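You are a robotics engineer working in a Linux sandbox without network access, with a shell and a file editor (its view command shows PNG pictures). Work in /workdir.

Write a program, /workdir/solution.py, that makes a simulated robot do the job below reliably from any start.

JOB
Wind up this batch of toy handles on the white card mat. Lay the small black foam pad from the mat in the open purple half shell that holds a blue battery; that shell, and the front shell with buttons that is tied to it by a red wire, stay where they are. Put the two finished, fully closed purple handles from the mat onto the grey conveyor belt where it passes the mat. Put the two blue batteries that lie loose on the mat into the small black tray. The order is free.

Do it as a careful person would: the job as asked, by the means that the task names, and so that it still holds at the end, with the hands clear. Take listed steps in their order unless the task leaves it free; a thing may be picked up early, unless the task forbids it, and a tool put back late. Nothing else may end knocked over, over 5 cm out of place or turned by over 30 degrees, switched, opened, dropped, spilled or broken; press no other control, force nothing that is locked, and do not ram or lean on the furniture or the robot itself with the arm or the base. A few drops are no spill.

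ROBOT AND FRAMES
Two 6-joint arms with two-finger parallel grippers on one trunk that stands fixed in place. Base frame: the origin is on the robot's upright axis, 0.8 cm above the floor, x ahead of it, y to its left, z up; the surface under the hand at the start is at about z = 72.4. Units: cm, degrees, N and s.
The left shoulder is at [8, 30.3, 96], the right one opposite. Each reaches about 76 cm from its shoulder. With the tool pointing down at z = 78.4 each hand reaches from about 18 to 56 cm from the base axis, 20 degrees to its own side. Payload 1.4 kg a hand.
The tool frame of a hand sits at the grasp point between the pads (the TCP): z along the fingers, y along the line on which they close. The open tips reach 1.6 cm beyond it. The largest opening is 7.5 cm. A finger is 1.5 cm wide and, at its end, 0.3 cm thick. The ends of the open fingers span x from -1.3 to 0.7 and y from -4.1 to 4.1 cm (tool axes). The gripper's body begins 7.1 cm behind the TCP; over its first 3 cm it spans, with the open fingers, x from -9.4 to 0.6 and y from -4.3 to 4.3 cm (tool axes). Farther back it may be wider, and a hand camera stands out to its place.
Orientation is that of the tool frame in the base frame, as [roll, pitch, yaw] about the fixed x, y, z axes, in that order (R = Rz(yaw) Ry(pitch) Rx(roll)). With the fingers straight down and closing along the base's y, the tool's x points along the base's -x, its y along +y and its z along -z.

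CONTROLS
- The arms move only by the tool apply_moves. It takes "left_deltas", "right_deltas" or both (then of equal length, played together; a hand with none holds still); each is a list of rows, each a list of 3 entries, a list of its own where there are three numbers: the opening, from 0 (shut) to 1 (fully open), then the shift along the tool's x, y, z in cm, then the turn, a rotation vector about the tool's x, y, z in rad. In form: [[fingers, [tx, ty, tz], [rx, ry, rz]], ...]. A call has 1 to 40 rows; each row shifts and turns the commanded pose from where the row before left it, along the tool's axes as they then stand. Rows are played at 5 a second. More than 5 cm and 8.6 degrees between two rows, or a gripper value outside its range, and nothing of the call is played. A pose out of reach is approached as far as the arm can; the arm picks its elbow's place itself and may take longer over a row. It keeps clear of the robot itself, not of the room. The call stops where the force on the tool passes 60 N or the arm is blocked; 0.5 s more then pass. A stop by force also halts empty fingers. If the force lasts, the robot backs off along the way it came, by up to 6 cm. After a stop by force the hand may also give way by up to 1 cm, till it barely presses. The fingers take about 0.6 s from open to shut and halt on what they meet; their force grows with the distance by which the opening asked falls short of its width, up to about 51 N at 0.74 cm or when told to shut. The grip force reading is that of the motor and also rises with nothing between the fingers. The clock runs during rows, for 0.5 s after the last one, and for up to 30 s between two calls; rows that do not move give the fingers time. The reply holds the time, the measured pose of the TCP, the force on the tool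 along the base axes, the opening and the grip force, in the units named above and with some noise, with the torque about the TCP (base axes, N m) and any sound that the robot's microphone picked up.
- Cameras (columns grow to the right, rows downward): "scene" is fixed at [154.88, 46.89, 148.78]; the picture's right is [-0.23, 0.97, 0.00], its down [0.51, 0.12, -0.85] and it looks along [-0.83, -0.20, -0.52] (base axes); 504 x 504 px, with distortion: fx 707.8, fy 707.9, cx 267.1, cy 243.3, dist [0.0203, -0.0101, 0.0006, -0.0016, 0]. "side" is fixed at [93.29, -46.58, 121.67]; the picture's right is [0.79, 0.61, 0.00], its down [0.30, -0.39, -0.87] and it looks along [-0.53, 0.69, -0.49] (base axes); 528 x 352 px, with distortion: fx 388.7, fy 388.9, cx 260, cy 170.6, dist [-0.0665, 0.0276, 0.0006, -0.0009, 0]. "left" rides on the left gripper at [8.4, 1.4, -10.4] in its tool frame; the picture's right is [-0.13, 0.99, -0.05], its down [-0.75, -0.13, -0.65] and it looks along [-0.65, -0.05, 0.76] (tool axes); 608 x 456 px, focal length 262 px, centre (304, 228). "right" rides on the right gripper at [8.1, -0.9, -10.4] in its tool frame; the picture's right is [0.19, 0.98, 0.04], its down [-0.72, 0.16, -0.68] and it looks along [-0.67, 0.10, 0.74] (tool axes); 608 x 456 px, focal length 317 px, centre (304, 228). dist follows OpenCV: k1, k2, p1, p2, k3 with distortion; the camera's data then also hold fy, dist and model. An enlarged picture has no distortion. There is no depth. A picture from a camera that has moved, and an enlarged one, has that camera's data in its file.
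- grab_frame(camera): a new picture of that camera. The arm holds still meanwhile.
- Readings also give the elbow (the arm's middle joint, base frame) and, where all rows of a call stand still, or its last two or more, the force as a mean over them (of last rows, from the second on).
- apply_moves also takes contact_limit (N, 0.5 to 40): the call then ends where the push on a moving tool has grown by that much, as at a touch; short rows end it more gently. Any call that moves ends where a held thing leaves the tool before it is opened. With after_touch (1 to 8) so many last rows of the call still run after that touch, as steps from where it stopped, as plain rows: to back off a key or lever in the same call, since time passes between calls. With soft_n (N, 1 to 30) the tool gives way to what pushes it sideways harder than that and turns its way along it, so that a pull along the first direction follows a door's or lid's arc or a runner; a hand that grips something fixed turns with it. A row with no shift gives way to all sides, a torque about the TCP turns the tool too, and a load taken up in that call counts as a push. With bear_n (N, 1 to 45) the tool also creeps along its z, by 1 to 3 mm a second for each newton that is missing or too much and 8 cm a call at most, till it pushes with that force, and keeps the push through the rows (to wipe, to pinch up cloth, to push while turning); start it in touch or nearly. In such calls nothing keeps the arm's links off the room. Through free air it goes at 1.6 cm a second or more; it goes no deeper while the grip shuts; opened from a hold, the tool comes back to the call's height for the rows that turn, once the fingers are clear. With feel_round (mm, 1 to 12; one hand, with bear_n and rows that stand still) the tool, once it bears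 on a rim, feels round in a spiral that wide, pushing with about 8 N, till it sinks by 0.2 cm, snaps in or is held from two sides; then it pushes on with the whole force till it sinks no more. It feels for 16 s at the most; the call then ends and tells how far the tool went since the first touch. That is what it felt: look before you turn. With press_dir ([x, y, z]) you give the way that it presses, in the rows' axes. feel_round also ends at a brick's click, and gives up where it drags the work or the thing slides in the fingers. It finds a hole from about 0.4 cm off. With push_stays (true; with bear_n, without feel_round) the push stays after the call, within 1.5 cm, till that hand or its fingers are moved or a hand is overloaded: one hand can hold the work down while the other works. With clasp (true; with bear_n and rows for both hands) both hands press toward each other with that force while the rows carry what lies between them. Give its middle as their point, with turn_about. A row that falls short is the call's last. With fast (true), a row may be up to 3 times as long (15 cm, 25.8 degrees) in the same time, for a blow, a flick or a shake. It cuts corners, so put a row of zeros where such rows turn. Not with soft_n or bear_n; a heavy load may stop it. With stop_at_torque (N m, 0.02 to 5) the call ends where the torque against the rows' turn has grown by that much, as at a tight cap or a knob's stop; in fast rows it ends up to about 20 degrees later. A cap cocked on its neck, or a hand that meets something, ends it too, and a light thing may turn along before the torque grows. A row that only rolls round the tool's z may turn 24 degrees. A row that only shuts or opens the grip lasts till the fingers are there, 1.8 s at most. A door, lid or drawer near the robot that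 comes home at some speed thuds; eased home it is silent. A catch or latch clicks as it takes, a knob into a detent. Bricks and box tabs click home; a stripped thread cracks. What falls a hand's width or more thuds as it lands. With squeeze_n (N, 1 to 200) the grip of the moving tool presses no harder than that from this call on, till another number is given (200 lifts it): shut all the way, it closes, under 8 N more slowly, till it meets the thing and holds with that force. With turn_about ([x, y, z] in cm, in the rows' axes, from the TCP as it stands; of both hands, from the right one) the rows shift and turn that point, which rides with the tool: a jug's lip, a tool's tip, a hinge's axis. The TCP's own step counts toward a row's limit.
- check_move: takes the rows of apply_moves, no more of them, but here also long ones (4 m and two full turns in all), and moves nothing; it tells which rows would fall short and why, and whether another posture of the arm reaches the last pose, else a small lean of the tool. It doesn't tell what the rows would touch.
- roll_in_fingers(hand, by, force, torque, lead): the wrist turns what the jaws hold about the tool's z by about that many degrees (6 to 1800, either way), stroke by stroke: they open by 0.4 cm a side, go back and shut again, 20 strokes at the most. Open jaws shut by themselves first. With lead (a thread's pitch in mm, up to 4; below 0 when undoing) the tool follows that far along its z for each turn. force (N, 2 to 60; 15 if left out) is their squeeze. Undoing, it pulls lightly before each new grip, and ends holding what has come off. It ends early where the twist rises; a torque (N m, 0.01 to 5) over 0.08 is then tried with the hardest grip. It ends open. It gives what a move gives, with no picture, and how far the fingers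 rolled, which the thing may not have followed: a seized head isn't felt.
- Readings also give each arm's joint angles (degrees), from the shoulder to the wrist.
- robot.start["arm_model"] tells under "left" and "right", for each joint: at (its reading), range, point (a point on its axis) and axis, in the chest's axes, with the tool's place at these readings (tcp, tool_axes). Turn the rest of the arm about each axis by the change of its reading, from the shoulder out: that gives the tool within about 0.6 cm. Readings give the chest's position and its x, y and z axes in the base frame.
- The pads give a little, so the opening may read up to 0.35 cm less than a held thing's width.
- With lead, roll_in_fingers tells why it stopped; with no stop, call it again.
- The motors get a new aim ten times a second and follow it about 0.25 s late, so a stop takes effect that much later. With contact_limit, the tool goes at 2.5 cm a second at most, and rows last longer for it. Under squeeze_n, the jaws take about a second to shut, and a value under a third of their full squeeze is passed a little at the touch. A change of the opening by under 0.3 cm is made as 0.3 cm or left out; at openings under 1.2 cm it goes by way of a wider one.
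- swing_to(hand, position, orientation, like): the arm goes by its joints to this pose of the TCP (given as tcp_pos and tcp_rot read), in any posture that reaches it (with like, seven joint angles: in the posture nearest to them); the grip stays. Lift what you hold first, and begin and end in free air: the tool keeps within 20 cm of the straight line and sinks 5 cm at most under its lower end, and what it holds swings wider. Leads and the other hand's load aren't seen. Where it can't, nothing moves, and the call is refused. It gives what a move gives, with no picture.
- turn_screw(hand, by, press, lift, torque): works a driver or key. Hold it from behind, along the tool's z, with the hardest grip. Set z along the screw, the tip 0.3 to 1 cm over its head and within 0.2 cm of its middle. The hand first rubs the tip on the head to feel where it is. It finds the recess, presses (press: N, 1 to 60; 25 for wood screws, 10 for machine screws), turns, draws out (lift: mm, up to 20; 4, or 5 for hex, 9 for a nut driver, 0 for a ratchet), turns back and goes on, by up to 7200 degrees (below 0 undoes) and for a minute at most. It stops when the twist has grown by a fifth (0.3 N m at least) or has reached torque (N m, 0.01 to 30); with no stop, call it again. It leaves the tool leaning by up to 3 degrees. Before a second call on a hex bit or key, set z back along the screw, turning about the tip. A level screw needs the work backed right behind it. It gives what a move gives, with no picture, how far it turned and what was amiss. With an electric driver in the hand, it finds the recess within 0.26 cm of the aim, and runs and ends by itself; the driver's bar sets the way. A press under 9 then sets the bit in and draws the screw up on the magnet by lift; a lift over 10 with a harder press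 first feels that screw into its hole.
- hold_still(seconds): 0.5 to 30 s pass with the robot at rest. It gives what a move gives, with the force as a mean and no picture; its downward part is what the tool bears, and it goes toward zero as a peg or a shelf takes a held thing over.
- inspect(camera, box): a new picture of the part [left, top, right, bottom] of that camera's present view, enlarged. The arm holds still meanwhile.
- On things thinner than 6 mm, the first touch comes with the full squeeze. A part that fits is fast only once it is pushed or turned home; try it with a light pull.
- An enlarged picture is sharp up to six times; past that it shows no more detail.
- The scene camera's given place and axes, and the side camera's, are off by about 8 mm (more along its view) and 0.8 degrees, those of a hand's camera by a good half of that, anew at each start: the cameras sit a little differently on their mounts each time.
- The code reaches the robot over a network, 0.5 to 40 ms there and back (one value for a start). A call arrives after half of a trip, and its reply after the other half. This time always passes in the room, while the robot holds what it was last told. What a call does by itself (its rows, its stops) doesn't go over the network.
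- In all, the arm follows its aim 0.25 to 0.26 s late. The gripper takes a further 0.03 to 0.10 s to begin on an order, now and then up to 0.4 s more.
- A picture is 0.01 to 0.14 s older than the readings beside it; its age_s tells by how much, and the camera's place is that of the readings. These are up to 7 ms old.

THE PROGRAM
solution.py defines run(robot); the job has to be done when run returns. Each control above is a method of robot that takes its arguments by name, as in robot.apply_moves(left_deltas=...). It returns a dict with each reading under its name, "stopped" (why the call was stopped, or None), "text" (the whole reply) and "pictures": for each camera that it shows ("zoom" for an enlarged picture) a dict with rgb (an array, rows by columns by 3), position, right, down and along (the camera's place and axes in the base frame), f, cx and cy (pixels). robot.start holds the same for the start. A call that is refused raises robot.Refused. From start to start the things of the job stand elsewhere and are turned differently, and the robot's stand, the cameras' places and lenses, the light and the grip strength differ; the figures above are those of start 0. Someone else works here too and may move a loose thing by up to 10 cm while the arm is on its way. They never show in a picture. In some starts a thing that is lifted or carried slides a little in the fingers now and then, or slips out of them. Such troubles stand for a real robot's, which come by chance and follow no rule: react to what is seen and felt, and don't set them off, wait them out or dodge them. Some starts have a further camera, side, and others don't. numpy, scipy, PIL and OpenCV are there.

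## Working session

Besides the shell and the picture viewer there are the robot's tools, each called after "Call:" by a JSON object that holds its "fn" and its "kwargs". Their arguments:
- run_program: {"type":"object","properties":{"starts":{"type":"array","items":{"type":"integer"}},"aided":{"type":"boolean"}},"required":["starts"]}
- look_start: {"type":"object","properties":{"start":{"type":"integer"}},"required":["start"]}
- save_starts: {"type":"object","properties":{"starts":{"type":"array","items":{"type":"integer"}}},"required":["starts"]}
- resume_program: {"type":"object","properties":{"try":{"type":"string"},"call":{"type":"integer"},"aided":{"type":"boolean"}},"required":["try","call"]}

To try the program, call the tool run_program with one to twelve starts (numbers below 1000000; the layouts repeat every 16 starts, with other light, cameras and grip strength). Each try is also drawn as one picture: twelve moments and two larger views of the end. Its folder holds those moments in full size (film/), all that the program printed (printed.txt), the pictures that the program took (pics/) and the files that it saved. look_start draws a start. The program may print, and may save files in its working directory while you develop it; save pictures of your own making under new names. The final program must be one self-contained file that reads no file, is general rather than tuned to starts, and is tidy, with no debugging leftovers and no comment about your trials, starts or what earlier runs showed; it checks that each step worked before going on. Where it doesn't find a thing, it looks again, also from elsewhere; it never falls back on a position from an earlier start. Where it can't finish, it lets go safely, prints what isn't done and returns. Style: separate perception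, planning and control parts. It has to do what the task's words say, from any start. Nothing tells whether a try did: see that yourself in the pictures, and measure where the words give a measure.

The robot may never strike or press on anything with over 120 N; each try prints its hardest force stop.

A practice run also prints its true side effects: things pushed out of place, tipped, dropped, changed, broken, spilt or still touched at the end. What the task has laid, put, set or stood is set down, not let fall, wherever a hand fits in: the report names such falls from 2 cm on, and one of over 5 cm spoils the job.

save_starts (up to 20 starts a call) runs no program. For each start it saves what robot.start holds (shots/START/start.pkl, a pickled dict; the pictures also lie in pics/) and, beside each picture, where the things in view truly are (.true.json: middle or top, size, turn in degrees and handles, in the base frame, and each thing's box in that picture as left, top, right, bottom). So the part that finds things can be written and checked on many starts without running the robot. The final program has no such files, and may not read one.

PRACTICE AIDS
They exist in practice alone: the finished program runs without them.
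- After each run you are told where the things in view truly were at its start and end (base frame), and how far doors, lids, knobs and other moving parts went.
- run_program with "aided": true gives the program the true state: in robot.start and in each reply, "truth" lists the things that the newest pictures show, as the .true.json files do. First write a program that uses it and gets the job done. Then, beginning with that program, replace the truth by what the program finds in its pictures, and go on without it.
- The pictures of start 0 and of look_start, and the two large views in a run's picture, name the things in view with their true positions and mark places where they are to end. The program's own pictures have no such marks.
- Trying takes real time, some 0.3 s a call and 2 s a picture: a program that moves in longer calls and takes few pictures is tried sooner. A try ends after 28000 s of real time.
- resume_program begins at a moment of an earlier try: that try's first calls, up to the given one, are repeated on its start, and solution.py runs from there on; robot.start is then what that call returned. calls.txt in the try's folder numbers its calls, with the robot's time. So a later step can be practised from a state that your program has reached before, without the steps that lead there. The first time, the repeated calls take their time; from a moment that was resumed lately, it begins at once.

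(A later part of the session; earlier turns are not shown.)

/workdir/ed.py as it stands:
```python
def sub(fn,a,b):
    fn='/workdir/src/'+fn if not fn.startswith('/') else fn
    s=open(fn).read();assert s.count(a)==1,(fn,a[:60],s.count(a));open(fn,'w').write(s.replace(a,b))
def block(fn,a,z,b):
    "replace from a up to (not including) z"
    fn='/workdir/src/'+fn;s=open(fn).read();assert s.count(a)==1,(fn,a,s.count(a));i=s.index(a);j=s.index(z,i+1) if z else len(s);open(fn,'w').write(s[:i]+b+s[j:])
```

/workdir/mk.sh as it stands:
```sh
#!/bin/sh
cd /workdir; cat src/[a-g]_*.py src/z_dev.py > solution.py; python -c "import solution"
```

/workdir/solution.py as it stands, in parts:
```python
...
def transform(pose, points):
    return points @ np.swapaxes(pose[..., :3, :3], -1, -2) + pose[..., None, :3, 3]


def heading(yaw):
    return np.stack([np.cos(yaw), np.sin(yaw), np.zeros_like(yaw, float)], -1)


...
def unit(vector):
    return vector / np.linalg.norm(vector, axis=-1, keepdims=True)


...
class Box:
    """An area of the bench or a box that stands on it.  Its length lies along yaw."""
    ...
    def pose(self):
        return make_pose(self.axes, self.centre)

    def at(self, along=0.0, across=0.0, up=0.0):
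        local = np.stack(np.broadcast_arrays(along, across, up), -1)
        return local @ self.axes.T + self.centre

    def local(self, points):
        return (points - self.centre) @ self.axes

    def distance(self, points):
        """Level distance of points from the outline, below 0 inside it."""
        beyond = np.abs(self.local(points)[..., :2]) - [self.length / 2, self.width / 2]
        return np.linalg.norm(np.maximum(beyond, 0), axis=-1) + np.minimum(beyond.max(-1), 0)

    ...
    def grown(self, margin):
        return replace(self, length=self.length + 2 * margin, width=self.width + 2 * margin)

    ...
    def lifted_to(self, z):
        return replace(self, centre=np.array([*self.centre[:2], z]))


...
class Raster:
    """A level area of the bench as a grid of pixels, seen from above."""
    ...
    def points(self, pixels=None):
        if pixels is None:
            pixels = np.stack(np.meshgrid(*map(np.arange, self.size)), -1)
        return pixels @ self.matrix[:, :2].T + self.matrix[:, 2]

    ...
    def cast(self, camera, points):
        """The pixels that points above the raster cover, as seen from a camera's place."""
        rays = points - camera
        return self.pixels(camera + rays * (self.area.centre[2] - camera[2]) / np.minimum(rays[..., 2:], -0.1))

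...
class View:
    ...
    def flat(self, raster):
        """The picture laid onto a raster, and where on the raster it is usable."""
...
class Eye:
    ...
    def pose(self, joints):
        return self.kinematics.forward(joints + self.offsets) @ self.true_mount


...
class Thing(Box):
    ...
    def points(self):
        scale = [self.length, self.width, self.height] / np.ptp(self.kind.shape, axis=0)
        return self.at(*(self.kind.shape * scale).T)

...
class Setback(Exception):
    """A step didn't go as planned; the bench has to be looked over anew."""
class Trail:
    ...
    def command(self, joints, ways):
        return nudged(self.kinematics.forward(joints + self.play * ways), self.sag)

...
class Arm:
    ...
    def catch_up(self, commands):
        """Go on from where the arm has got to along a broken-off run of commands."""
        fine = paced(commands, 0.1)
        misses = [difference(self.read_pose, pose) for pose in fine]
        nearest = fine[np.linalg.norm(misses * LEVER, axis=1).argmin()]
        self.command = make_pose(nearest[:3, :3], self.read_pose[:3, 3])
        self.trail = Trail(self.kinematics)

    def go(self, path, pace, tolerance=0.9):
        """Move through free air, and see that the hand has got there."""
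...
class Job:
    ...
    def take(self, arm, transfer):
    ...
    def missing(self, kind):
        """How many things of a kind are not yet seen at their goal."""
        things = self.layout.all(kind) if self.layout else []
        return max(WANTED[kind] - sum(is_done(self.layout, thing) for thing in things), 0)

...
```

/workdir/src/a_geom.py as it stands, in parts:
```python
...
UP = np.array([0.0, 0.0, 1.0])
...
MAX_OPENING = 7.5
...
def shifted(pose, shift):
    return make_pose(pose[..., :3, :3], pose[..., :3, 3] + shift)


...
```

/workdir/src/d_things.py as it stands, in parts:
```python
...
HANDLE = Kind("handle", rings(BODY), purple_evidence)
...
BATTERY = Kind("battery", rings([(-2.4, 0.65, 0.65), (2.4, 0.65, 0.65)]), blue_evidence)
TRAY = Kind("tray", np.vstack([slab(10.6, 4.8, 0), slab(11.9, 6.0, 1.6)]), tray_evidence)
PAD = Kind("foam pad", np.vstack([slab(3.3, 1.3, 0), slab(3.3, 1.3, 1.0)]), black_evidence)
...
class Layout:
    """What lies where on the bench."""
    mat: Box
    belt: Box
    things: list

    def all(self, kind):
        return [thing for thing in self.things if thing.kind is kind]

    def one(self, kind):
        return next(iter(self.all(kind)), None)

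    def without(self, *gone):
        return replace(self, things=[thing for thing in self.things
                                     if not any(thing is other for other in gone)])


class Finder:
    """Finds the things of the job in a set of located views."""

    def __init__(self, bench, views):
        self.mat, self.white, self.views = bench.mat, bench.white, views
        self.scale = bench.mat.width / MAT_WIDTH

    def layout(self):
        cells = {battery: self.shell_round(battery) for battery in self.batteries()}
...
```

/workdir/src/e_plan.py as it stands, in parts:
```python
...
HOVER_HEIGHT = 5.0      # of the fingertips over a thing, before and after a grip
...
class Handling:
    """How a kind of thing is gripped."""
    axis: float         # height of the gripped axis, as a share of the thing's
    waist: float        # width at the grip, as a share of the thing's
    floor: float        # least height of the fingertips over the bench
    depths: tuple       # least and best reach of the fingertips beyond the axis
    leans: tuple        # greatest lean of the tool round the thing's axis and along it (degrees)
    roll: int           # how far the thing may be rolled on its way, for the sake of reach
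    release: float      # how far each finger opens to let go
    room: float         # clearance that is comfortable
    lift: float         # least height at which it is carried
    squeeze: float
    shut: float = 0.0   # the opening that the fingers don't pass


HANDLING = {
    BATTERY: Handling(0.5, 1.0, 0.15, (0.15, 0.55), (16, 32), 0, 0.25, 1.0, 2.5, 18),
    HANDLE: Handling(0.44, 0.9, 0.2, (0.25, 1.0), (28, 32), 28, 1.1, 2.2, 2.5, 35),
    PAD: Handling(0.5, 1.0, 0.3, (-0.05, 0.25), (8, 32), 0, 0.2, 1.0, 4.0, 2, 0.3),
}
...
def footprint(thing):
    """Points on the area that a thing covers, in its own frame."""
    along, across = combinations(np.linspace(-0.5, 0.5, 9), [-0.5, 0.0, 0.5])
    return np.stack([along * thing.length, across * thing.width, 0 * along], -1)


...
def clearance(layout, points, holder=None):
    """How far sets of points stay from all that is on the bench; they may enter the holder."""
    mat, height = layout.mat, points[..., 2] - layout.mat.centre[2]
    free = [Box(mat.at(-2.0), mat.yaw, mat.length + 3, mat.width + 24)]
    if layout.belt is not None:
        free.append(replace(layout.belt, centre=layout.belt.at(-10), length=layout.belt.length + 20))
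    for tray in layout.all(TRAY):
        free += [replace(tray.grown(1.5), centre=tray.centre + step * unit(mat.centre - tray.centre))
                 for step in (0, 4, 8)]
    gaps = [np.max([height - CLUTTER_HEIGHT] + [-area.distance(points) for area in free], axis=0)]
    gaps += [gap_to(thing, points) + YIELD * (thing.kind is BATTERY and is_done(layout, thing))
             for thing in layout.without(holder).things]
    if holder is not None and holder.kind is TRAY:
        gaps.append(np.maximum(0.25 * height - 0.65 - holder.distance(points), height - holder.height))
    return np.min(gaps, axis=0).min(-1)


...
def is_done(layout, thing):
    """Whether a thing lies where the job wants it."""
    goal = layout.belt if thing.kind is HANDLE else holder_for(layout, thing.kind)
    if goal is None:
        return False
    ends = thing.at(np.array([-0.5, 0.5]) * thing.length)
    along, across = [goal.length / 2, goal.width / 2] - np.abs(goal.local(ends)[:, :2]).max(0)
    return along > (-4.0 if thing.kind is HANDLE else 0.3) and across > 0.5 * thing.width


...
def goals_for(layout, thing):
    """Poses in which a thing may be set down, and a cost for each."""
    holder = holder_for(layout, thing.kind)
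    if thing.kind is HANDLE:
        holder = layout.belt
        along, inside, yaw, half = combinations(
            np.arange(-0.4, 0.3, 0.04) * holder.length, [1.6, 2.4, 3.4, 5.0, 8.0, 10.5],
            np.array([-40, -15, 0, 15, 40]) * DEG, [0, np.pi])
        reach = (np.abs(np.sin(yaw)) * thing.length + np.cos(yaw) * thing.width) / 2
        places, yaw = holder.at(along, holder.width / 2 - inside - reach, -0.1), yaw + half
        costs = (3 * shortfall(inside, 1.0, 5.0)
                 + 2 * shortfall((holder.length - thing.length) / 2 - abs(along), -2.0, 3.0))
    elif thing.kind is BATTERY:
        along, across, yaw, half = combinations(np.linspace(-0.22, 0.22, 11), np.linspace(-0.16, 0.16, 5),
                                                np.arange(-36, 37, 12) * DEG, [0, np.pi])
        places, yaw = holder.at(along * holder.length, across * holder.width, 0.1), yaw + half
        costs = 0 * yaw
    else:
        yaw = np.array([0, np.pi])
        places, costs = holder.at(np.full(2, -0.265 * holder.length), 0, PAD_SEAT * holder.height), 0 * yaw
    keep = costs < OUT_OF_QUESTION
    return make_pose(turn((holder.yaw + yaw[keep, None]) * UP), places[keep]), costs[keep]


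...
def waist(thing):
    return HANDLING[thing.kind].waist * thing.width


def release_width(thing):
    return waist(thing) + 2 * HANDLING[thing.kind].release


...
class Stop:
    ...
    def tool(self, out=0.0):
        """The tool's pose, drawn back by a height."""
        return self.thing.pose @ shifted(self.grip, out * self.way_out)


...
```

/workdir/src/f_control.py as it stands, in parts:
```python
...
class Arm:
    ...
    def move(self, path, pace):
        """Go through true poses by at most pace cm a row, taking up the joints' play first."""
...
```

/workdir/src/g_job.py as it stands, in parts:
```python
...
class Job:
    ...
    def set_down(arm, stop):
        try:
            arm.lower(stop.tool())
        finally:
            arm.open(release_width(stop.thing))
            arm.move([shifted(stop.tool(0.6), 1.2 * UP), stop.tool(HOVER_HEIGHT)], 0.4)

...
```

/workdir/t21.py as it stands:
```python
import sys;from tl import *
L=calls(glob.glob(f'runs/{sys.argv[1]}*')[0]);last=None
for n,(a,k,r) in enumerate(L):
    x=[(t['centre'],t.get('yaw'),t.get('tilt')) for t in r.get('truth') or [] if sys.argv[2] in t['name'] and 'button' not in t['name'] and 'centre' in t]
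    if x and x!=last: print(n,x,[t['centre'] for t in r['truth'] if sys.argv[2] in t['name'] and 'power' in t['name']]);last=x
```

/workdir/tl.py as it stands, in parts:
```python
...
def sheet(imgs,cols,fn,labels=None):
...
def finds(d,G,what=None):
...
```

View /workdir/view/s.png

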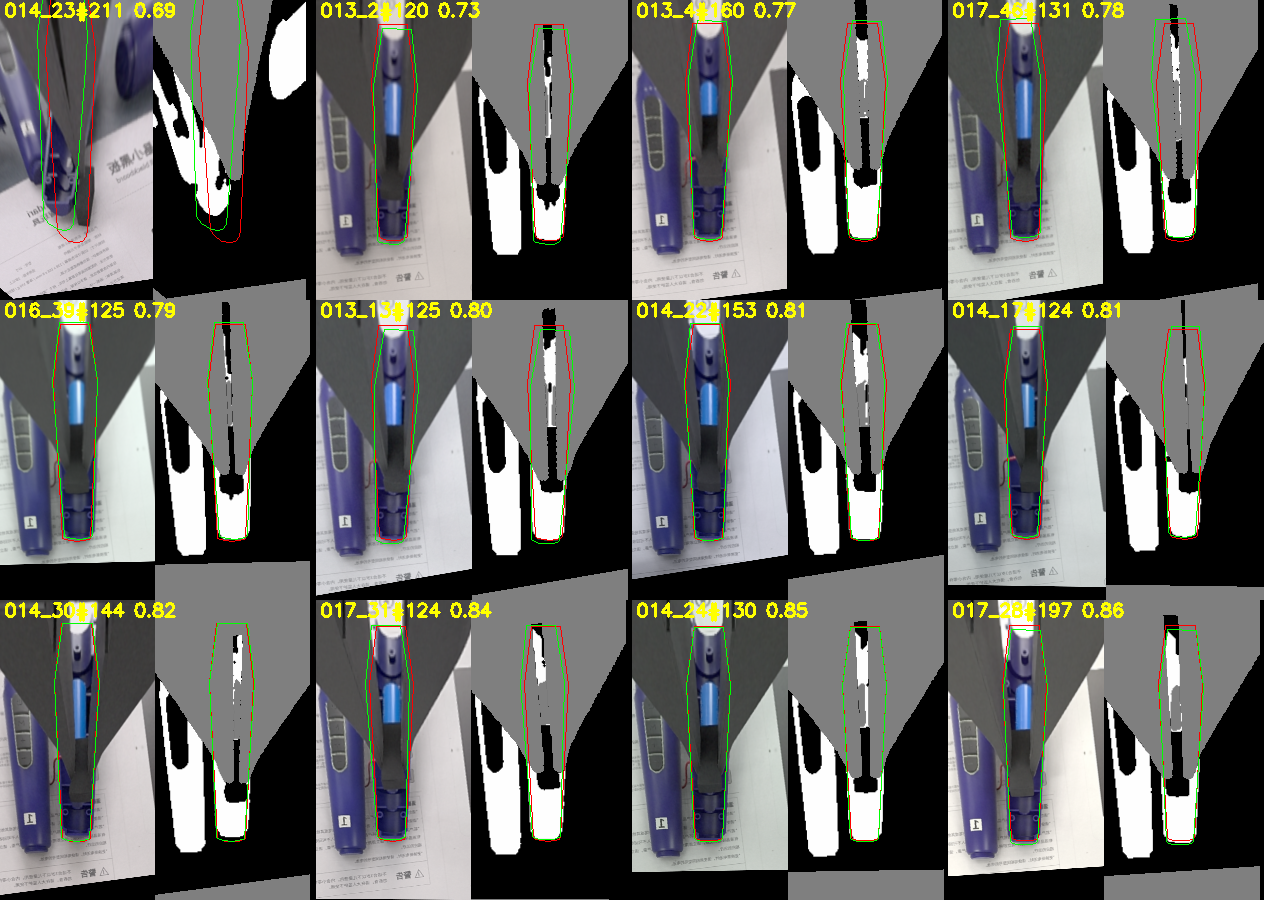

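```bash
cd /workdir && export OMP_NUM_THREADS=1 OPENBLAS_NUM_THREADS=1; python t21.py 016_start39 "foam pad"; awk '/PLAN foam/{c++} c==1' runs/016_start39/dbg.txt | sed -n 8,24p | cut -c1-120
```

```text
0 [([34.7, 61.6, 85.0], None, None)] []
37 [([34.8, 61.5, 85.0], None, None)] []
122 [([34.7, 61.3, 85.0], None, None)] []
123 [([34.8, 61.8, 89.4], None, None)] []
124 [([37.0, 45.3, 89.4], None, None)] []
126 [([37.1, 45.3, 88.2], None, None)] []
128 [([37.2, 45.4, 87.4], None, None)] []
129 [([37.1, 45.3, 87.1], None, None)] []
130 [([37.2, 45.1, 86.3], None, None)] []
131 [([37.2, 45.1, 86.4], None, None)] []
132 [([37.3, 45.2, 86.3], None, None)] []
133 [([35.9, 43.5, 86.3], None, None)] []
  #120 l p0.4 [33.64 61.26 86.6 ] err [0.03 0.   0.17] Fz 1.4 w 3.16 pl 0.83 sag 0.32
  #121 l p0.4 [33.57 61.29 85.81] err [-0.12 -0.18 -0.16] Fz -0.3 w 3.16 pl 0.83 sag 0.41
  #122 shut w 1.29 1.3 [33.46 61.11 85.66]
  #123 l p0.8 [33.53 61.45 89.81] err [0.15 0.13 0.34] Fz -1.4 w 0.83 pl 0.82 sag 0.23
  #124 l p1.6 [35.54 44.74 89.81] err [-0.1   0.1   0.07] Fz 0.3 w 0.83 pl 0.82 sag 0.19
  #125 sight 101 slack [ 0.21  0.17 -0.01  0.07 -0.    0.01]
track open shell 0.79 0.28 [0.2  0.03 0.  ] -1
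  #126 l p0.8 [35.58 44.97 88.88] err [-0.06  0.08 -0.03] Fz 1.4 w 0.83 pl 0.82 sag 0.21
  #127 sight 94 slack [ 0.23  0.21  0.06  0.15 -0.05 -0.02]
  #128 l p0.4 [35.56 45.05 88.24] err [ 0.03  0.12 -0.14] Fz 1.0 w 0.83 pl 0.82 sag 0.28
  #129 l p0.4 [35.57 45.01 87.56] err [-0.03  0.05  0.27] Fz 0.2 w 0.83 pl 0.82 sag 0.14
  #130 l p0.4 [35.58 44.97 86.88] err [-0.01 -0.05  0.07] Fz 2.8 w 0.83 pl 0.82 sag 0.11
  #132 open 1.97 1.9
  #133 l p0.4 [35.58 44.97 91.88] err [0.1  0.01 0.03] Fz -1.6 w 1.92 pl 0.82 sag 0.09
  #134 sight 110 slack [ 0.19  0.15 -0.03  0.17 -0.04 -0.15]
laid pad 0.77 -6.2
  #136 l p3.0 [26.03 55.44 98.91] err [ 0.15 -0.24 -0.45] Fz -1.5 w 1.92 pl 0.81 sag 0.33
```

```bash
cd /workdir && export OMP_NUM_THREADS=1 OPENBLAS_NUM_THREADS=1; python - <<'E'
from ed import *
sub('e_plan.py','-0.265 * holder.length','-0.285 * holder.length')
sub('e_plan.py','''    release: float      # how far each finger opens to let go
''','''    releases: tuple     # how far each finger opens to let go, and once it has risen a little
''')
sub('e_plan.py','0, 0.25, 1.0, 2.5, 18','0, (0.25, 0.25), 1.0, 2.5, 18')
sub('e_plan.py','28, 1.1, 2.2','28, (1.1, 1.6), 2.2')
sub('e_plan.py','0, 0.2, 1.0, 4.0','0, (0.2, 0.7), 1.0, 4.0')
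sub('e_plan.py','''def release_width(thing):
    return waist(thing) + 2 * HANDLING[thing.kind].release
''','''def release_width(thing, stage=0):
    return min(waist(thing) + 2 * HANDLING[thing.kind].releases[stage], MAX_OPENING)
''')
sub('g_job.py','''            arm.move([shifted(stop.tool(0.6), 1.2 * UP), stop.tool(HOVER_HEIGHT)], 0.4)''','''            arm.move([shifted(stop.tool(0.3), 0.7 * UP)], 0.4)
            arm.opening = release_width(stop.thing, 1)
            arm.move([stop.tool(HOVER_HEIGHT)], 0.4)''')
E
./mk.sh; python -c "import solution"
```

```text
(no output)
```

Call:
{"fn": "run_program", "kwargs": {"starts": [1003,2517,40961,777777]}}

```text
start 1003: the program ran to its end; ended at 342 s after 210 calls; force stops 0; side effects: none; picture: runs/020_start1003/film.png
truly, at the start (base frame, cm): foam pad middle [56.6, 14.7, 84.7]; toy handle number one middle [51.2, 2.0, 84.9], turned -88.0 degrees; finished handle number twelve middle [35.5, -8.5, 85.9], turned 174.0 degrees; conveyor belt top [84.9, -3.7, 83.8], turned -97.0 degrees; finished handle number fourteen middle [63.6, -16.5, 85.9], turned 163.0 degrees; spare battery middle [53.3, -15.5, 84.8], turned 93.0 degrees; small parts tray top [47.2, -27.6, 84.1], turned -93.0 degrees; spare battery middle [59.1, -10.9, 84.8], turned -130.0 degrees; flat strip of tape middle [40.4, 32.9, 84.1], turned -112.0 degrees; crumpled wad of tape middle [40.6, 36.0, 89.6], turned -25.0 degrees; small parts tray middle [47.2, -27.6, 84.9], turned -93.0 degrees; crumpled wad of tape middle [36.0, -20.4, 84.2], turned -135.0 degrees; wire tool rest middle [50.0, -37.3, 86.7], turned -95.0 degrees; crumpled wad of tape middle [32.1, -19.6, 84.2], turned -22.0 degrees; spare back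 shell middle [44.0, -43.7, 84.9], turned -95.0 degrees; spare back shell middle [40.8, -47.6, 84.9], turned 85.0 degrees
truly, at the end (base frame, cm): foam pad middle [46.1, 1.8, 86.1]; toy handle number one middle [51.3, 2.0, 84.9], turned -88.0 degrees; finished handle number twelve middle [74.6, 6.3, 85.7], turned 176.0 degrees; conveyor belt top [84.9, -3.7, 83.8], turned -97.0 degrees; finished handle number fourteen middle [73.5, -15.3, 85.7], turned 176.0 degrees; spare battery middle [49.9, -28.3, 84.9], turned 75.0 degrees; small parts tray top [47.2, -27.7, 84.1], turned -93.0 degrees; spare battery middle [44.1, -27.5, 84.9], turned 50.0 degrees; crumpled wad of tape middle [40.6, 36.0, 89.6], turned -25.0 degrees; spare back shell middle [40.8, -47.6, 84.9], turned 85.0 degrees; shell tray middle [41.9, -49.8, 86.3], turned -95.0 degrees; spare back shell middle [44.0, -43.7, 84.9], turned -95.0 degrees; cracked back shell middle [42.9, -52.3, 84.9], turned -95.0 degrees; spare back shell middle [39.8, -56.2, 84.9], turned 85.0 degrees; flat strip of tape middle [40.4, 33.0, 84.1], turned -112.0 degrees; wire tool rest middle [50.0, -37.3, 86.7], turned -95.0 degrees
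truly, parts that move: finished handle number twelve power button slides from 0 (shut) to 1 (open) mm: -0 at the start, -0 to -0 on the way, -0 at the end; toy handle number one minus button slides from 0 (shut) to 1 (open) mm: -0 at the start, -0 to -0 on the way, -0 at the end; toy handle number one plus button slides from 0 (shut) to 1 (open) mm: -0 at the start, -0 to -0 on the way, -0 at the end; finished handle number twelve minus button slides from 0 (shut) to 1 (open) mm: -0 at the start, -0 to -0 on the way, -0 at the end; toy handle number one mode button slides from 0 (shut) to 1 (open) mm: -0 at the start, -0 to -0 on the way, -0 at the end; toy handle number one power button slides from 0 (shut) to 1 (open) mm: -0 at the start, -0 to -0 on the way, -0 at the end; finished handle number twelve mode button slides from 0 (shut) to 1 (open) mm: -0 at the start, -0 to -0 on the way, -0 at the end; finished handle number twelve plus button slides from 0 (shut) to 1 (open) mm: -0 at the start, -0 to -0 on the way, -0 at the end

start 2517: the program ran to its end; ended at 287 s after 169 calls; force stops 0; side effects: none; picture: runs/020_start2517/film.png
truly, at the start (base frame, cm): foam pad middle [44.9, 25.0, 74.6]; toy handle number one middle [40.2, 13.9, 74.7], turned -88.0 degrees; finished handle number twelve middle [26.9, 6.4, 75.6], turned 2.0 degrees; conveyor belt top [69.6, 9.1, 73.8], turned -97.0 degrees; finished handle number fourteen middle [51.8, 0.1, 75.6], turned 5.0 degrees; spare battery middle [32.6, -4.6, 74.7], turned 157.0 degrees; small parts tray top [28.1, -12.5, 74.1], turned 81.0 degrees; spare battery middle [35.5, 4.9, 74.7], turned -5.0 degrees; wire tool rest middle [39.3, -20.5, 76.2], turned -95.0 degrees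; small parts tray middle [28.1, -12.5, 74.7], turned 81.0 degrees; crumpled wad of tape middle [27.1, -5.8, 74.2], turned -135.0 degrees; finished handle number twelve power button middle [26.9, 8.4, 77.5], slid to -0.0 (shut 0.0, open 0.1); spare back shell middle [35.9, -27.1, 74.8], turned -105.0 degrees; finished handle number twelve mode button middle [26.9, 7.0, 77.4], slid to -0.0 (shut 0.0, open 0.1); finished handle number twelve plus button middle [26.9, 5.8, 77.3], slid to -0.0 (shut 0.0, open 0.1); finished handle number twelve minus button middle [27.0, 4.5, 77.1], slid to -0.0 (shut 0.0, open 0.1)
truly, at the end (base frame, cm): foam pad middle [35.7, 13.7, 75.8]; toy handle number one middle [40.2, 13.9, 74.7], turned -88.0 degrees; finished handle number twelve middle [65.7, 20.1, 75.4], turned -22.0 degrees; conveyor belt top [69.6, 9.1, 73.8], turned -97.0 degrees; finished handle number fourteen middle [61.9, 2.0, 75.4], turned -7.0 degrees; spare battery middle [26.3, -12.3, 74.8], turned 105.0 degrees; small parts tray top [28.1, -12.5, 74.1], turned 81.0 degrees; spare battery middle [30.1, -13.1, 74.7], turned -71.0 degrees; crumpled wad of tape middle [30.7, 43.4, 78.8], turned -25.0 degrees; start button middle [34.9, -48.6, 80.2], slid to -0.0 (shut 0.0, open 0.4); stop button middle [34.5, -52.3, 80.2], slid to -0.0 (shut 0.0, open 0.4); speed dial middle [33.9, -57.4, 80.7], turned to 0.0 degrees (shut -90.0, open 90.0); reset button middle [38.8, -56.1, 80.2], slid to -0.0 (shut 0.0, open 0.4); direction switch middle [33.4, -62.0, 80.7], turned to -30.0 degrees (shut -30.0, open 30.0); flat strip of tape middle [30.6, 40.8, 74.1], turned -112.0 degrees; spare back shell middle [30.3, -37.2, 74.8], turned 74.0 degrees
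truly, parts that move: finished handle number twelve power button slides from 0 (shut) to 1 (open) mm: -0 at the start, -0 to -0 on the way, -0 at the end; finished handle number twelve mode button slides from 0 (shut) to 1 (open) mm: -0 at the start, -0 to -0 on the way, -0 at the end; finished handle number twelve plus button slides from 0 (shut) to 1 (open) mm: -0 at the start, -0 to -0 on the way, -0 at the end; finished handle number twelve minus button slides from 0 (shut) to 1 (open) mm: -0 at the start, -0 to -0 on the way, -0 at the end; finished handle number fourteen minus button slides from 0 (shut) to 1 (open) mm: -0 at the start, -0 to -0 on the way, -0 at the end; finished handle number fourteen plus button slides from 0 (shut) to 1 (open) mm: -0 at the start, -0 to -0 on the way, -0 at the end; start button slides from 0 (shut) to 4 (open) mm: -0 at the start, -0 to -0 on the way, -0 at the end; stop button slides from 0 (shut) to 4 (open) mm: -0 at the start, -0 to -0 on the way, -0 at the end

start 40961: the program ran to its end; ended at 278 s after 171 calls; force stops 0; side effects: none; picture: runs/020_start40961/film.png
truly, at the start (base frame, cm): foam pad middle [41.7, 25.3, 75.3]; toy handle number one middle [37.1, 14.0, 75.5], turned -87.0 degrees; finished handle number twelve middle [24.4, 4.9, 76.4], turned -176.0 degrees; conveyor belt top [66.9, 9.6, 74.5], turned -96.0 degrees; finished handle number fourteen middle [48.8, 4.0, 76.4], turned 161.0 degrees; spare battery middle [36.4, 2.1, 75.4], turned -132.0 degrees; small parts tray top [34.6, -12.8, 74.8], turned -99.0 degrees; spare battery middle [29.4, 5.2, 75.4], turned -5.0 degrees; battery middle [38.2, 14.0, 75.8], turned -87.0 degrees; card mat top [36.7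, 16.9, 74.8], turned -94.0 degrees; toy handle number one minus button middle [34.6, 9.9, 76.8], slid to -0.0 (shut 0.0, open 0.1); toy handle number one plus button middle [35.9, 9.9, 76.8], slid to -0.0 (shut 0.0, open 0.1); battery lead middle [34.4, 12.0, 75.7]; toy handle number one mode button middle [37.1, 9.8, 76.9], slid to -0.0 (shut 0.0, open 0.1); toy handle number one power button middle [38.6, 9.8, 76.9], slid to -0.0 (shut 0.0, open 0.1); front shell middle [36.4, 9.8, 75.9], turned -91.0 degrees
truly, at the end (base frame, cm): foam pad middle [32.2, 13.7, 76.5]; toy handle number one middle [37.0, 13.9, 75.5], turned -87.0 degrees; finished handle number twelve middle [65.5, 26.7, 76.2], turned -47.0 degrees; conveyor belt top [66.9, 9.6, 74.5], turned -96.0 degrees; finished handle number fourteen middle [59.2, 10.4, 76.2], turned 175.0 degrees; spare battery middle [32.6, -12.8, 75.5], turned -76.0 degrees; small parts tray top [34.6, -12.8, 74.8], turned -99.0 degrees; spare battery middle [37.6, -13.3, 75.5], turned 44.0 degrees; start button middle [32.9, -49.3, 81.0], slid to -0.0 (shut 0.0, open 0.4); stop button middle [32.5, -53.1, 81.0], slid to -0.0 (shut 0.0, open 0.4); speed dial middle [32.0, -58.3, 81.5], turned to 0.0 degrees (shut -90.0, open 90.0); reset button middle [37.0, -56.9, 81.0], slid to -0.0 (shut 0.0, open 0.4); direction switch middle [31.5, -63.0, 81.5], turned to -30.0 degrees (shut -30.0, open 30.0); flat strip of tape middle [26.9, 41.0, 74.8], turned -111.0 degrees; spare back shell middle [28.0, -38.3, 75.5], turned 84.0 degrees; cracked back shell middle [30.9, -34.9, 75.5], turned -96.0 degrees
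truly, parts that move: toy handle number one minus button slides from 0 (shut) to 1 (open) mm: -0 at the start, -0 to -0 on the way, -0 at the end; toy handle number one plus button slides from 0 (shut) to 1 (open) mm: -0 at the start, -0 to -0 on the way, -0 at the end; toy handle number one mode button slides from 0 (shut) to 1 (open) mm: -0 at the start, -0 to -0 on the way, -0 at the end; toy handle number one power button slides from 0 (shut) to 1 (open) mm: -0 at the start, -0 to -0 on the way, -0 at the end; finished handle number twelve power button slides from 0 (shut) to 1 (open) mm: -0 at the start, -0 to -0 on the way, -0 at the end; finished handle number twelve mode button slides from 0 (shut) to 1 (open) mm: -0 at the start, -0 to -0 on the way, -0 at the end; finished handle number twelve plus button slides from 0 (shut) to 1 (open) mm: -0 at the start, -0 to -0 on the way, -0 at the end; finished handle number twelve minus button slides from 0 (shut) to 1 (open) mm: -0 at the start, -0 to -0 on the way, -0 at the end

start 777777: the program ran to its end; ended at 279 s after 170 calls; force stops 0; side effects: none; picture: runs/020_start777777/film.png
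truly, at the start (base frame, cm): foam pad middle [41.7, 25.3, 75.3]; toy handle number one middle [37.1, 14.0, 75.5], turned -87.0 degrees; finished handle number twelve middle [24.4, 4.9, 76.4], turned -176.0 degrees; conveyor belt top [66.9, 9.6, 74.5], turned -96.0 degrees; finished handle number fourteen middle [48.8, 4.0, 76.4], turned 161.0 degrees; spare battery middle [36.4, 2.1, 75.4], turned -132.0 degrees; small parts tray top [34.6, -12.8, 74.8], turned -99.0 degrees; spare battery middle [29.4, 5.2, 75.4], turned -5.0 degrees; finished handle number twelve power button middle [24.5, 2.9, 78.3], slid to -0.0 (shut 0.0, open 0.1); crumpled wad of tape middle [24.2, -6.2, 74.9], turned -134.0 degrees; finished handle number twelve mode button middle [24.4, 4.3, 78.2], slid to -0.0 (shut 0.0, open 0.1); crumpled wad of tape middle [20.8, -5.5, 74.9], turned -21.0 degrees; card mat top [36.7, 16.9, 74.8], turned -94.0 degrees; finished handle number twelve plus button middle [24.3, 5.6, 78.0], slid to -0.0 (shut 0.0, open 0.1); flat strip of tape middle [21.9, 20.8, 74.8], turned -64.0 degrees; battery middle [38.2, 14.0, 75.8], turned -87.0 degrees
truly, at the end (base frame, cm): foam pad middle [32.5, 13.5, 76.6]; toy handle number one middle [37.1, 13.9, 75.5], turned -86.0 degrees; finished handle number twelve middle [62.5, 22.3, 76.2], turned -21.0 degrees; conveyor belt top [66.9, 9.6, 74.5], turned -96.0 degrees; finished handle number fourteen middle [57.5, 1.5, 76.2], turned 175.0 degrees; spare battery middle [32.4, -12.6, 75.5], turned -75.0 degrees; small parts tray top [34.6, -12.8, 74.8], turned -99.0 degrees; spare battery middle [36.1, -13.4, 75.5], turned -75.0 degrees; crumpled wad of tape middle [27.0, 43.7, 79.6], turned -24.0 degrees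; start button middle [32.9, -49.3, 81.0], slid to -0.0 (shut 0.0, open 0.4); stop button middle [32.5, -53.1, 81.0], slid to -0.0 (shut 0.0, open 0.4); speed dial middle [32.0, -58.3, 81.5], turned to 0.0 degrees (shut -90.0, open 90.0); reset button middle [37.0, -56.9, 81.0], slid to -0.0 (shut 0.0, open 0.4); flat strip of tape middle [26.9, 41.0, 74.8], turned -111.0 degrees; direction switch middle [31.5, -63.0, 81.5], turned to -30.0 degrees (shut -30.0, open 30.0); spare back shell middle [28.0, -38.3, 75.5], turned 84.0 degrees
truly, parts that move: finished handle number twelve power button slides from 0 (shut) to 1 (open) mm: -0 at the start, -0 to -0 on the way, -0 at the end; finished handle number twelve mode button slides from 0 (shut) to 1 (open) mm: -0 at the start, -0 to -0 on the way, -0 at the end; finished handle number twelve plus button slides from 0 (shut) to 1 (open) mm: -0 at the start, -0 to -0 on the way, -0 at the end; finished handle number twelve minus button slides from 0 (shut) to 1 (open) mm: -0 at the start, -0 to -0 on the way, -0 at the end; start button slides from 0 (shut) to 4 (open) mm: -0 at the start, -0 to -0 on the way, -0 at the end; speed dial turns from -90 (shut) to 90 (open) degrees: 0 at the start, 0 to 0 on the way, 0 at the end; direction switch turns from -30 (shut) to 30 (open) degrees: -30 at the start, -30 to -30 on the way, -30 at the end; toy handle number one power button slides from 0 (shut) to 1 (open) mm: -0 at the start, -0 to -0 on the way, -0 at the end
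```

```bash
cd /workdir; for d in runs/020_*; do echo $d; grep -h "PLAN\|track tray\|STOP\|heard\|cpu" $d/dbg.txt | cut -c1-72 | sed 's/PLAN //; s/open[0-9.]* //'; done
```

```text
runs/020_start1003
battery right a8>8 b8 m6 @3.0,0.5,36 c5.6 lift3.0 [ 59.05 -
track tray 0.94 0.95 [0. 0. 0.]
battery right a-0>-0 b-16 m19 @-2.4,0.5,-12 c1.0 lift3.0 [ 
track tray 0.88 0.92 [-0.15  0.47  0.  ]
handle right a-24>-45 b-8 m6 @-17.9,5.3,-0 c14.2 lift2.5 [ 
handle left a-24>-52 b-16 m6 @2.2,3.6,-0 c9.9 lift4.0 [35.5
foam pad left a4>4 b-24 m10 @-5.1,-0.0,-0 c3.7 lift4.0 [56.
battery right a4>4 b0 m28 @3.0,-0.0,-36 c4.7 lift3.0 [ 43.3
track tray 0.95 0.94 [0.1  0.37 0.  ]
cpu 41
runs/020_start2517
battery right a-0>-0 b-8 m22 @-2.1,0.0,24 c1.8 lift3.0 [36.
track tray 0.78 0.95 [-0.  0.  0.]
battery right a-0>-0 b0 m34 @2.1,-0.0,24 c0.9 lift3.0 [33.0
track tray 0.82 0.9 [-0.2  -0.27  0.  ]
handle left a12>26 b-16 m8 @-13.7,6.7,0 c3.5 lift2.5 [52.69
handle left a20>20 b0 m8 @5.9,8.8,-15 c2.1 lift3.0 [27.53  
foam pad left a-0>-0 b0 m19 @-4.5,-0.0,0 c1.0 lift4.0 [45.5
cpu 35
runs/020_start40961
battery right a0>0 b0 m27 @2.1,-0.0,24 c2.1 lift3.0 [35.57 
track tray 0.85 0.93 [0.12 0.02 0.  ]
battery right a-0>-0 b0 m20 @-2.6,0.0,-36 c2.1 lift3.0 [28.
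track tray 0.79 0.9 [-0.  0.  0.]
handle left a-8>-8 b0 m8 @-4.0,6.7,0 c1.7 lift2.5 [48.11  4
handle left a12>12 b-24 m10 @13.9,11.6,-40 c3.6 lift4.5 [23
foam pad left a-0>-0 b0 m16 @-4.6,0.0,0 c0.9 lift4.0 [40.82
cpu 41
runs/020_start777777
battery right a0>0 b0 m27 @2.1,-0.0,24 c2.1 lift3.0 [35.74 
track tray 0.91 0.91 [0.1  0.14 0.  ]
battery right a-4>-4 b-8 m28 @-2.1,-0.0,24 c1.4 lift3.0 [28
track tray 0.92 0.9 [-0.1  -0.14  0.  ]
handle left a-8>-8 b8 m7 @-13.8,5.1,-0 c1.7 lift2.5 [48.28 
handle left a12>12 b-8 m7 @7.9,8.8,-15 c1.6 lift3.0 [23.55 
foam pad left a-0>-0 b0 m16 @-4.6,-0.0,0 c1.7 lift4.0 [41. 
cpu 38
```

View /workdir/runs/020_start40961/film.png

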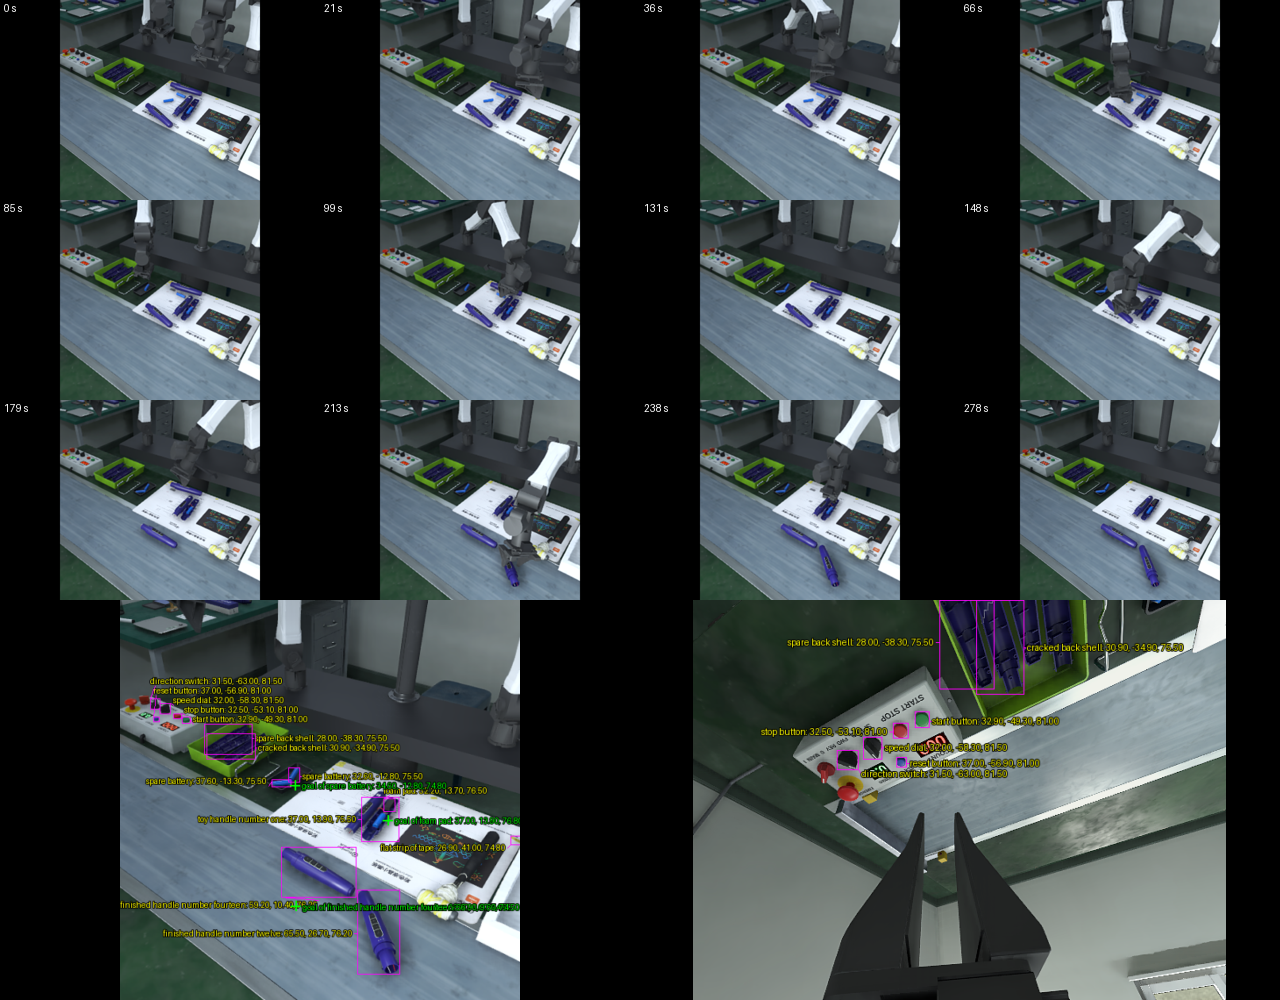

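```bash
cd /workdir && export OMP_NUM_THREADS=1 OPENBLAS_NUM_THREADS=1; cat > t40.py <<'E'
import sys;from tl import *
import solution as G
I=[];N=[]
for d in sorted(sum((glob.glob(f'runs/{p}*') for p in sys.argv[1:]),[])):
    o=''
    for r in list(finds(d,G,'layout'))[1:][-2:]:
        tr=[t for t in r.things if t.kind is G.TRAY]
        if not tr: continue
        tr=tr[0];B=[b for b in r.things if b.kind is G.BATTERY and tr.distance(b.centre)<0];worst=9
        for b in B:
            m=[tr.length/2,tr.width/2]-np.abs(tr.local(b.at(np.array([-.5,.5])*b.length))[:,:2]).max(0);o+=' %.1f/%.1f'%tuple(m);worst=min(worst,m[0]+.4,m[1])
        o+=' |'
        if worst<.9 or len(B)<2:
            ra=G.Raster(tr.grown(1.5).lifted_to(tr.centre[2]+.8),18)
            v=max(r.views,key=lambda v:G.unit(v.pose[:3,3]-tr.centre)[2]*v.flat(ra)[1].mean());a=u8(255*(v.flat(ra)[0]/255)**.6)
            for t in B+[tr]: cv2.polylines(a,[cv2.convexHull(ra.cast(v.pose[:3,3],t.points()).astype(np.int32))],True,(255,0,0),1)
            I.append(a);N.append(d[6:8]+'_'+d.split('start')[1]+f'#{r.n}')
    print(d[6:],o)
sheet(I,5,'view/s.png',N)
E
python t40.py 013 014_start2[1245] 014_start17 016 017 019 020
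```

```text
13_start13  1.8/1.4 1.1/2.9 | 1.8/1.4 0.8/2.8 |
13_start2  1.8/2.3 1.3/1.5 | 1.6/2.3 1.3/1.5 |
13_start27  1.4/3.3 0.8/1.4 | 2.2/3.1 1.0/1.7 |
13_start4  1.8/1.2 1.8/2.0 | 1.8/1.1 1.8/1.8 |
14_start17  1.8/1.9 0.9/1.5 |
14_start21  2.1/1.6 1.7/2.0 |
14_start22  1.3/2.1 1.9/1.5 | 1.9/2.1 1.4/1.6 |
14_start24  | |
14_start25  3.2/2.3 2.3/2.7 | 2.0/1.7 2.0/1.0 |
16_start39  1.9/3.0 1.5/1.0 |
17_start26  1.5/1.5 1.4/1.8 |
17_start28  2.9/1.8 | 3.2/3.1 0.1/1.4 |
17_start31  1.1/1.6 1.9/2.1 |
17_start38  0.8/1.2 1.3/2.0 | 0.8/1.5 1.0/2.1 |
17_start46  1.8/1.2 1.7/2.2 |
17_start51  1.0/1.4 0.9/1.9 | 1.0/1.4 1.0/1.7 |
19_start108  1.5/2.4 1.6/2.2 |
20_start1003  2.2/2.7 1.3/0.7 | 1.8/2.5 1.6/1.6 |
20_start2517  1.7/1.5 1.6/1.9 |
20_start40961  1.6/1.7 0.8/1.3 |
20_start777777  1.3/2.0 2.1/1.5 |
```

View /workdir/view/s.png

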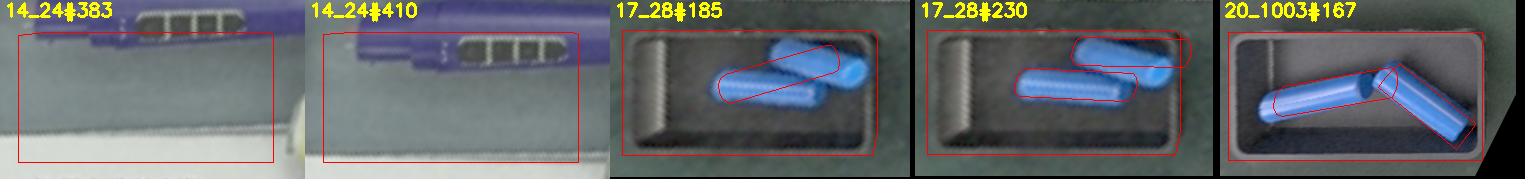

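```bash
cd /workdir && export OMP_NUM_THREADS=1 OPENBLAS_NUM_THREADS=1; python - <<'E'
from ed import *
sub('e_plan.py','across > 0.5 * thing.width','across > 0.35 * thing.width')
sub('d_things.py','''    """What lies where on the bench."""
    mat: Box
    belt: Box
    things: list
''','''    """What lies where on the bench, and the places from which things have been taken."""
    mat: Box
    belt: Box
    things: list
    vacated: tuple = ()
''')
block('d_things.py','    def without(self, *gone):','class Finder','''    def without(self, gone):
        return replace(self, things=[thing for thing in self.things if thing is not gone],
                       vacated=(*self.vacated, gone))


''')
sub('e_plan.py','''    free = [Box(mat.at(-2.0), mat.yaw, mat.length + 3, mat.width + 24)]
''','''    free = [Box(mat.at(-2.0), mat.yaw, mat.length + 3, mat.width + 24)]
    free += [place.grown(3.0) for place in layout.vacated]
''')
E
cat > src/z_trouble.py <<'E'
# dev only: falsify own beliefs / let go in mid-carry
_rng = np.random.default_rng()
_todo = {}
_old_transfer = Job.move_all
def _move_all(s, things):
    if not _todo:
        _todo.update(move=[BATTERY, TRAY, HANDLE, PAD] if MODE != 'slip' else [], slip=[BATTERY, HANDLE, PAD] if MODE != 'move' else [])
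    for kind in _todo['move'][:1]:
        c = [t for t in s.layout.all(kind) if kind is TRAY or t in things]
        if c:
            t = c[_rng.integers(len(c))]
            for _ in range(200):
                u = replace(t, centre=t.centre + _rng.uniform(1.5, 8) * heading(_rng.uniform(0, 7)), yaw=t.yaw + _rng.normal() * 0.3)
                if clearance(s.layout.without(t), transform(u.pose, footprint(u))) > 1.5: break
            print('TEST belief', kind.name, t.local(u.centre)[:2]); t.centre, t.yaw = u.centre, u.yaw
        _todo['move'].pop(0)
    _old_transfer(s, things)
Job.move_all = _move_all
_old_bring = Job.bring
def _bring(s, arm, tr):
    kind = tr.take.thing.kind
    if kind in _todo['slip'] and (s.missing(kind) == 1 or _rng.random() < .5):
        _todo['slip'].remove(kind); k = _rng.integers(3, 29)
        arm.go(tr.path[:1], 0.8, 0.6); arm.move(tr.path[1:k], 1.6)
        d = arm.command[:3, :3].T @ (1.6 * unit((tr.path[k + 1] - tr.path[k - 1])[:3, 3]))
        o = (waist(tr.take.thing) + 1) / 7.5; z = [0, 0, 0]
        arm.readings = s.robot.apply_moves(**{arm.side + '_deltas': [[o, d.tolist(), z], [o, (d / 2).tolist(), z], [o, z, z], [o, z, z], [o, z, z], [arm.opening / 7.5, z, z]]})
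        arm.catch_up(np.array([arm.command, arm.command]))
        print('TEST let go', kind.name, k); raise Setback('test')
    _old_bring(s, arm, tr)
Job.bring = _bring
E
./mk.sh; (cat src/z_trouble.py; echo "MODE='both'") >> solution.py; python -c "import solution"
```

```text
(no output)
```

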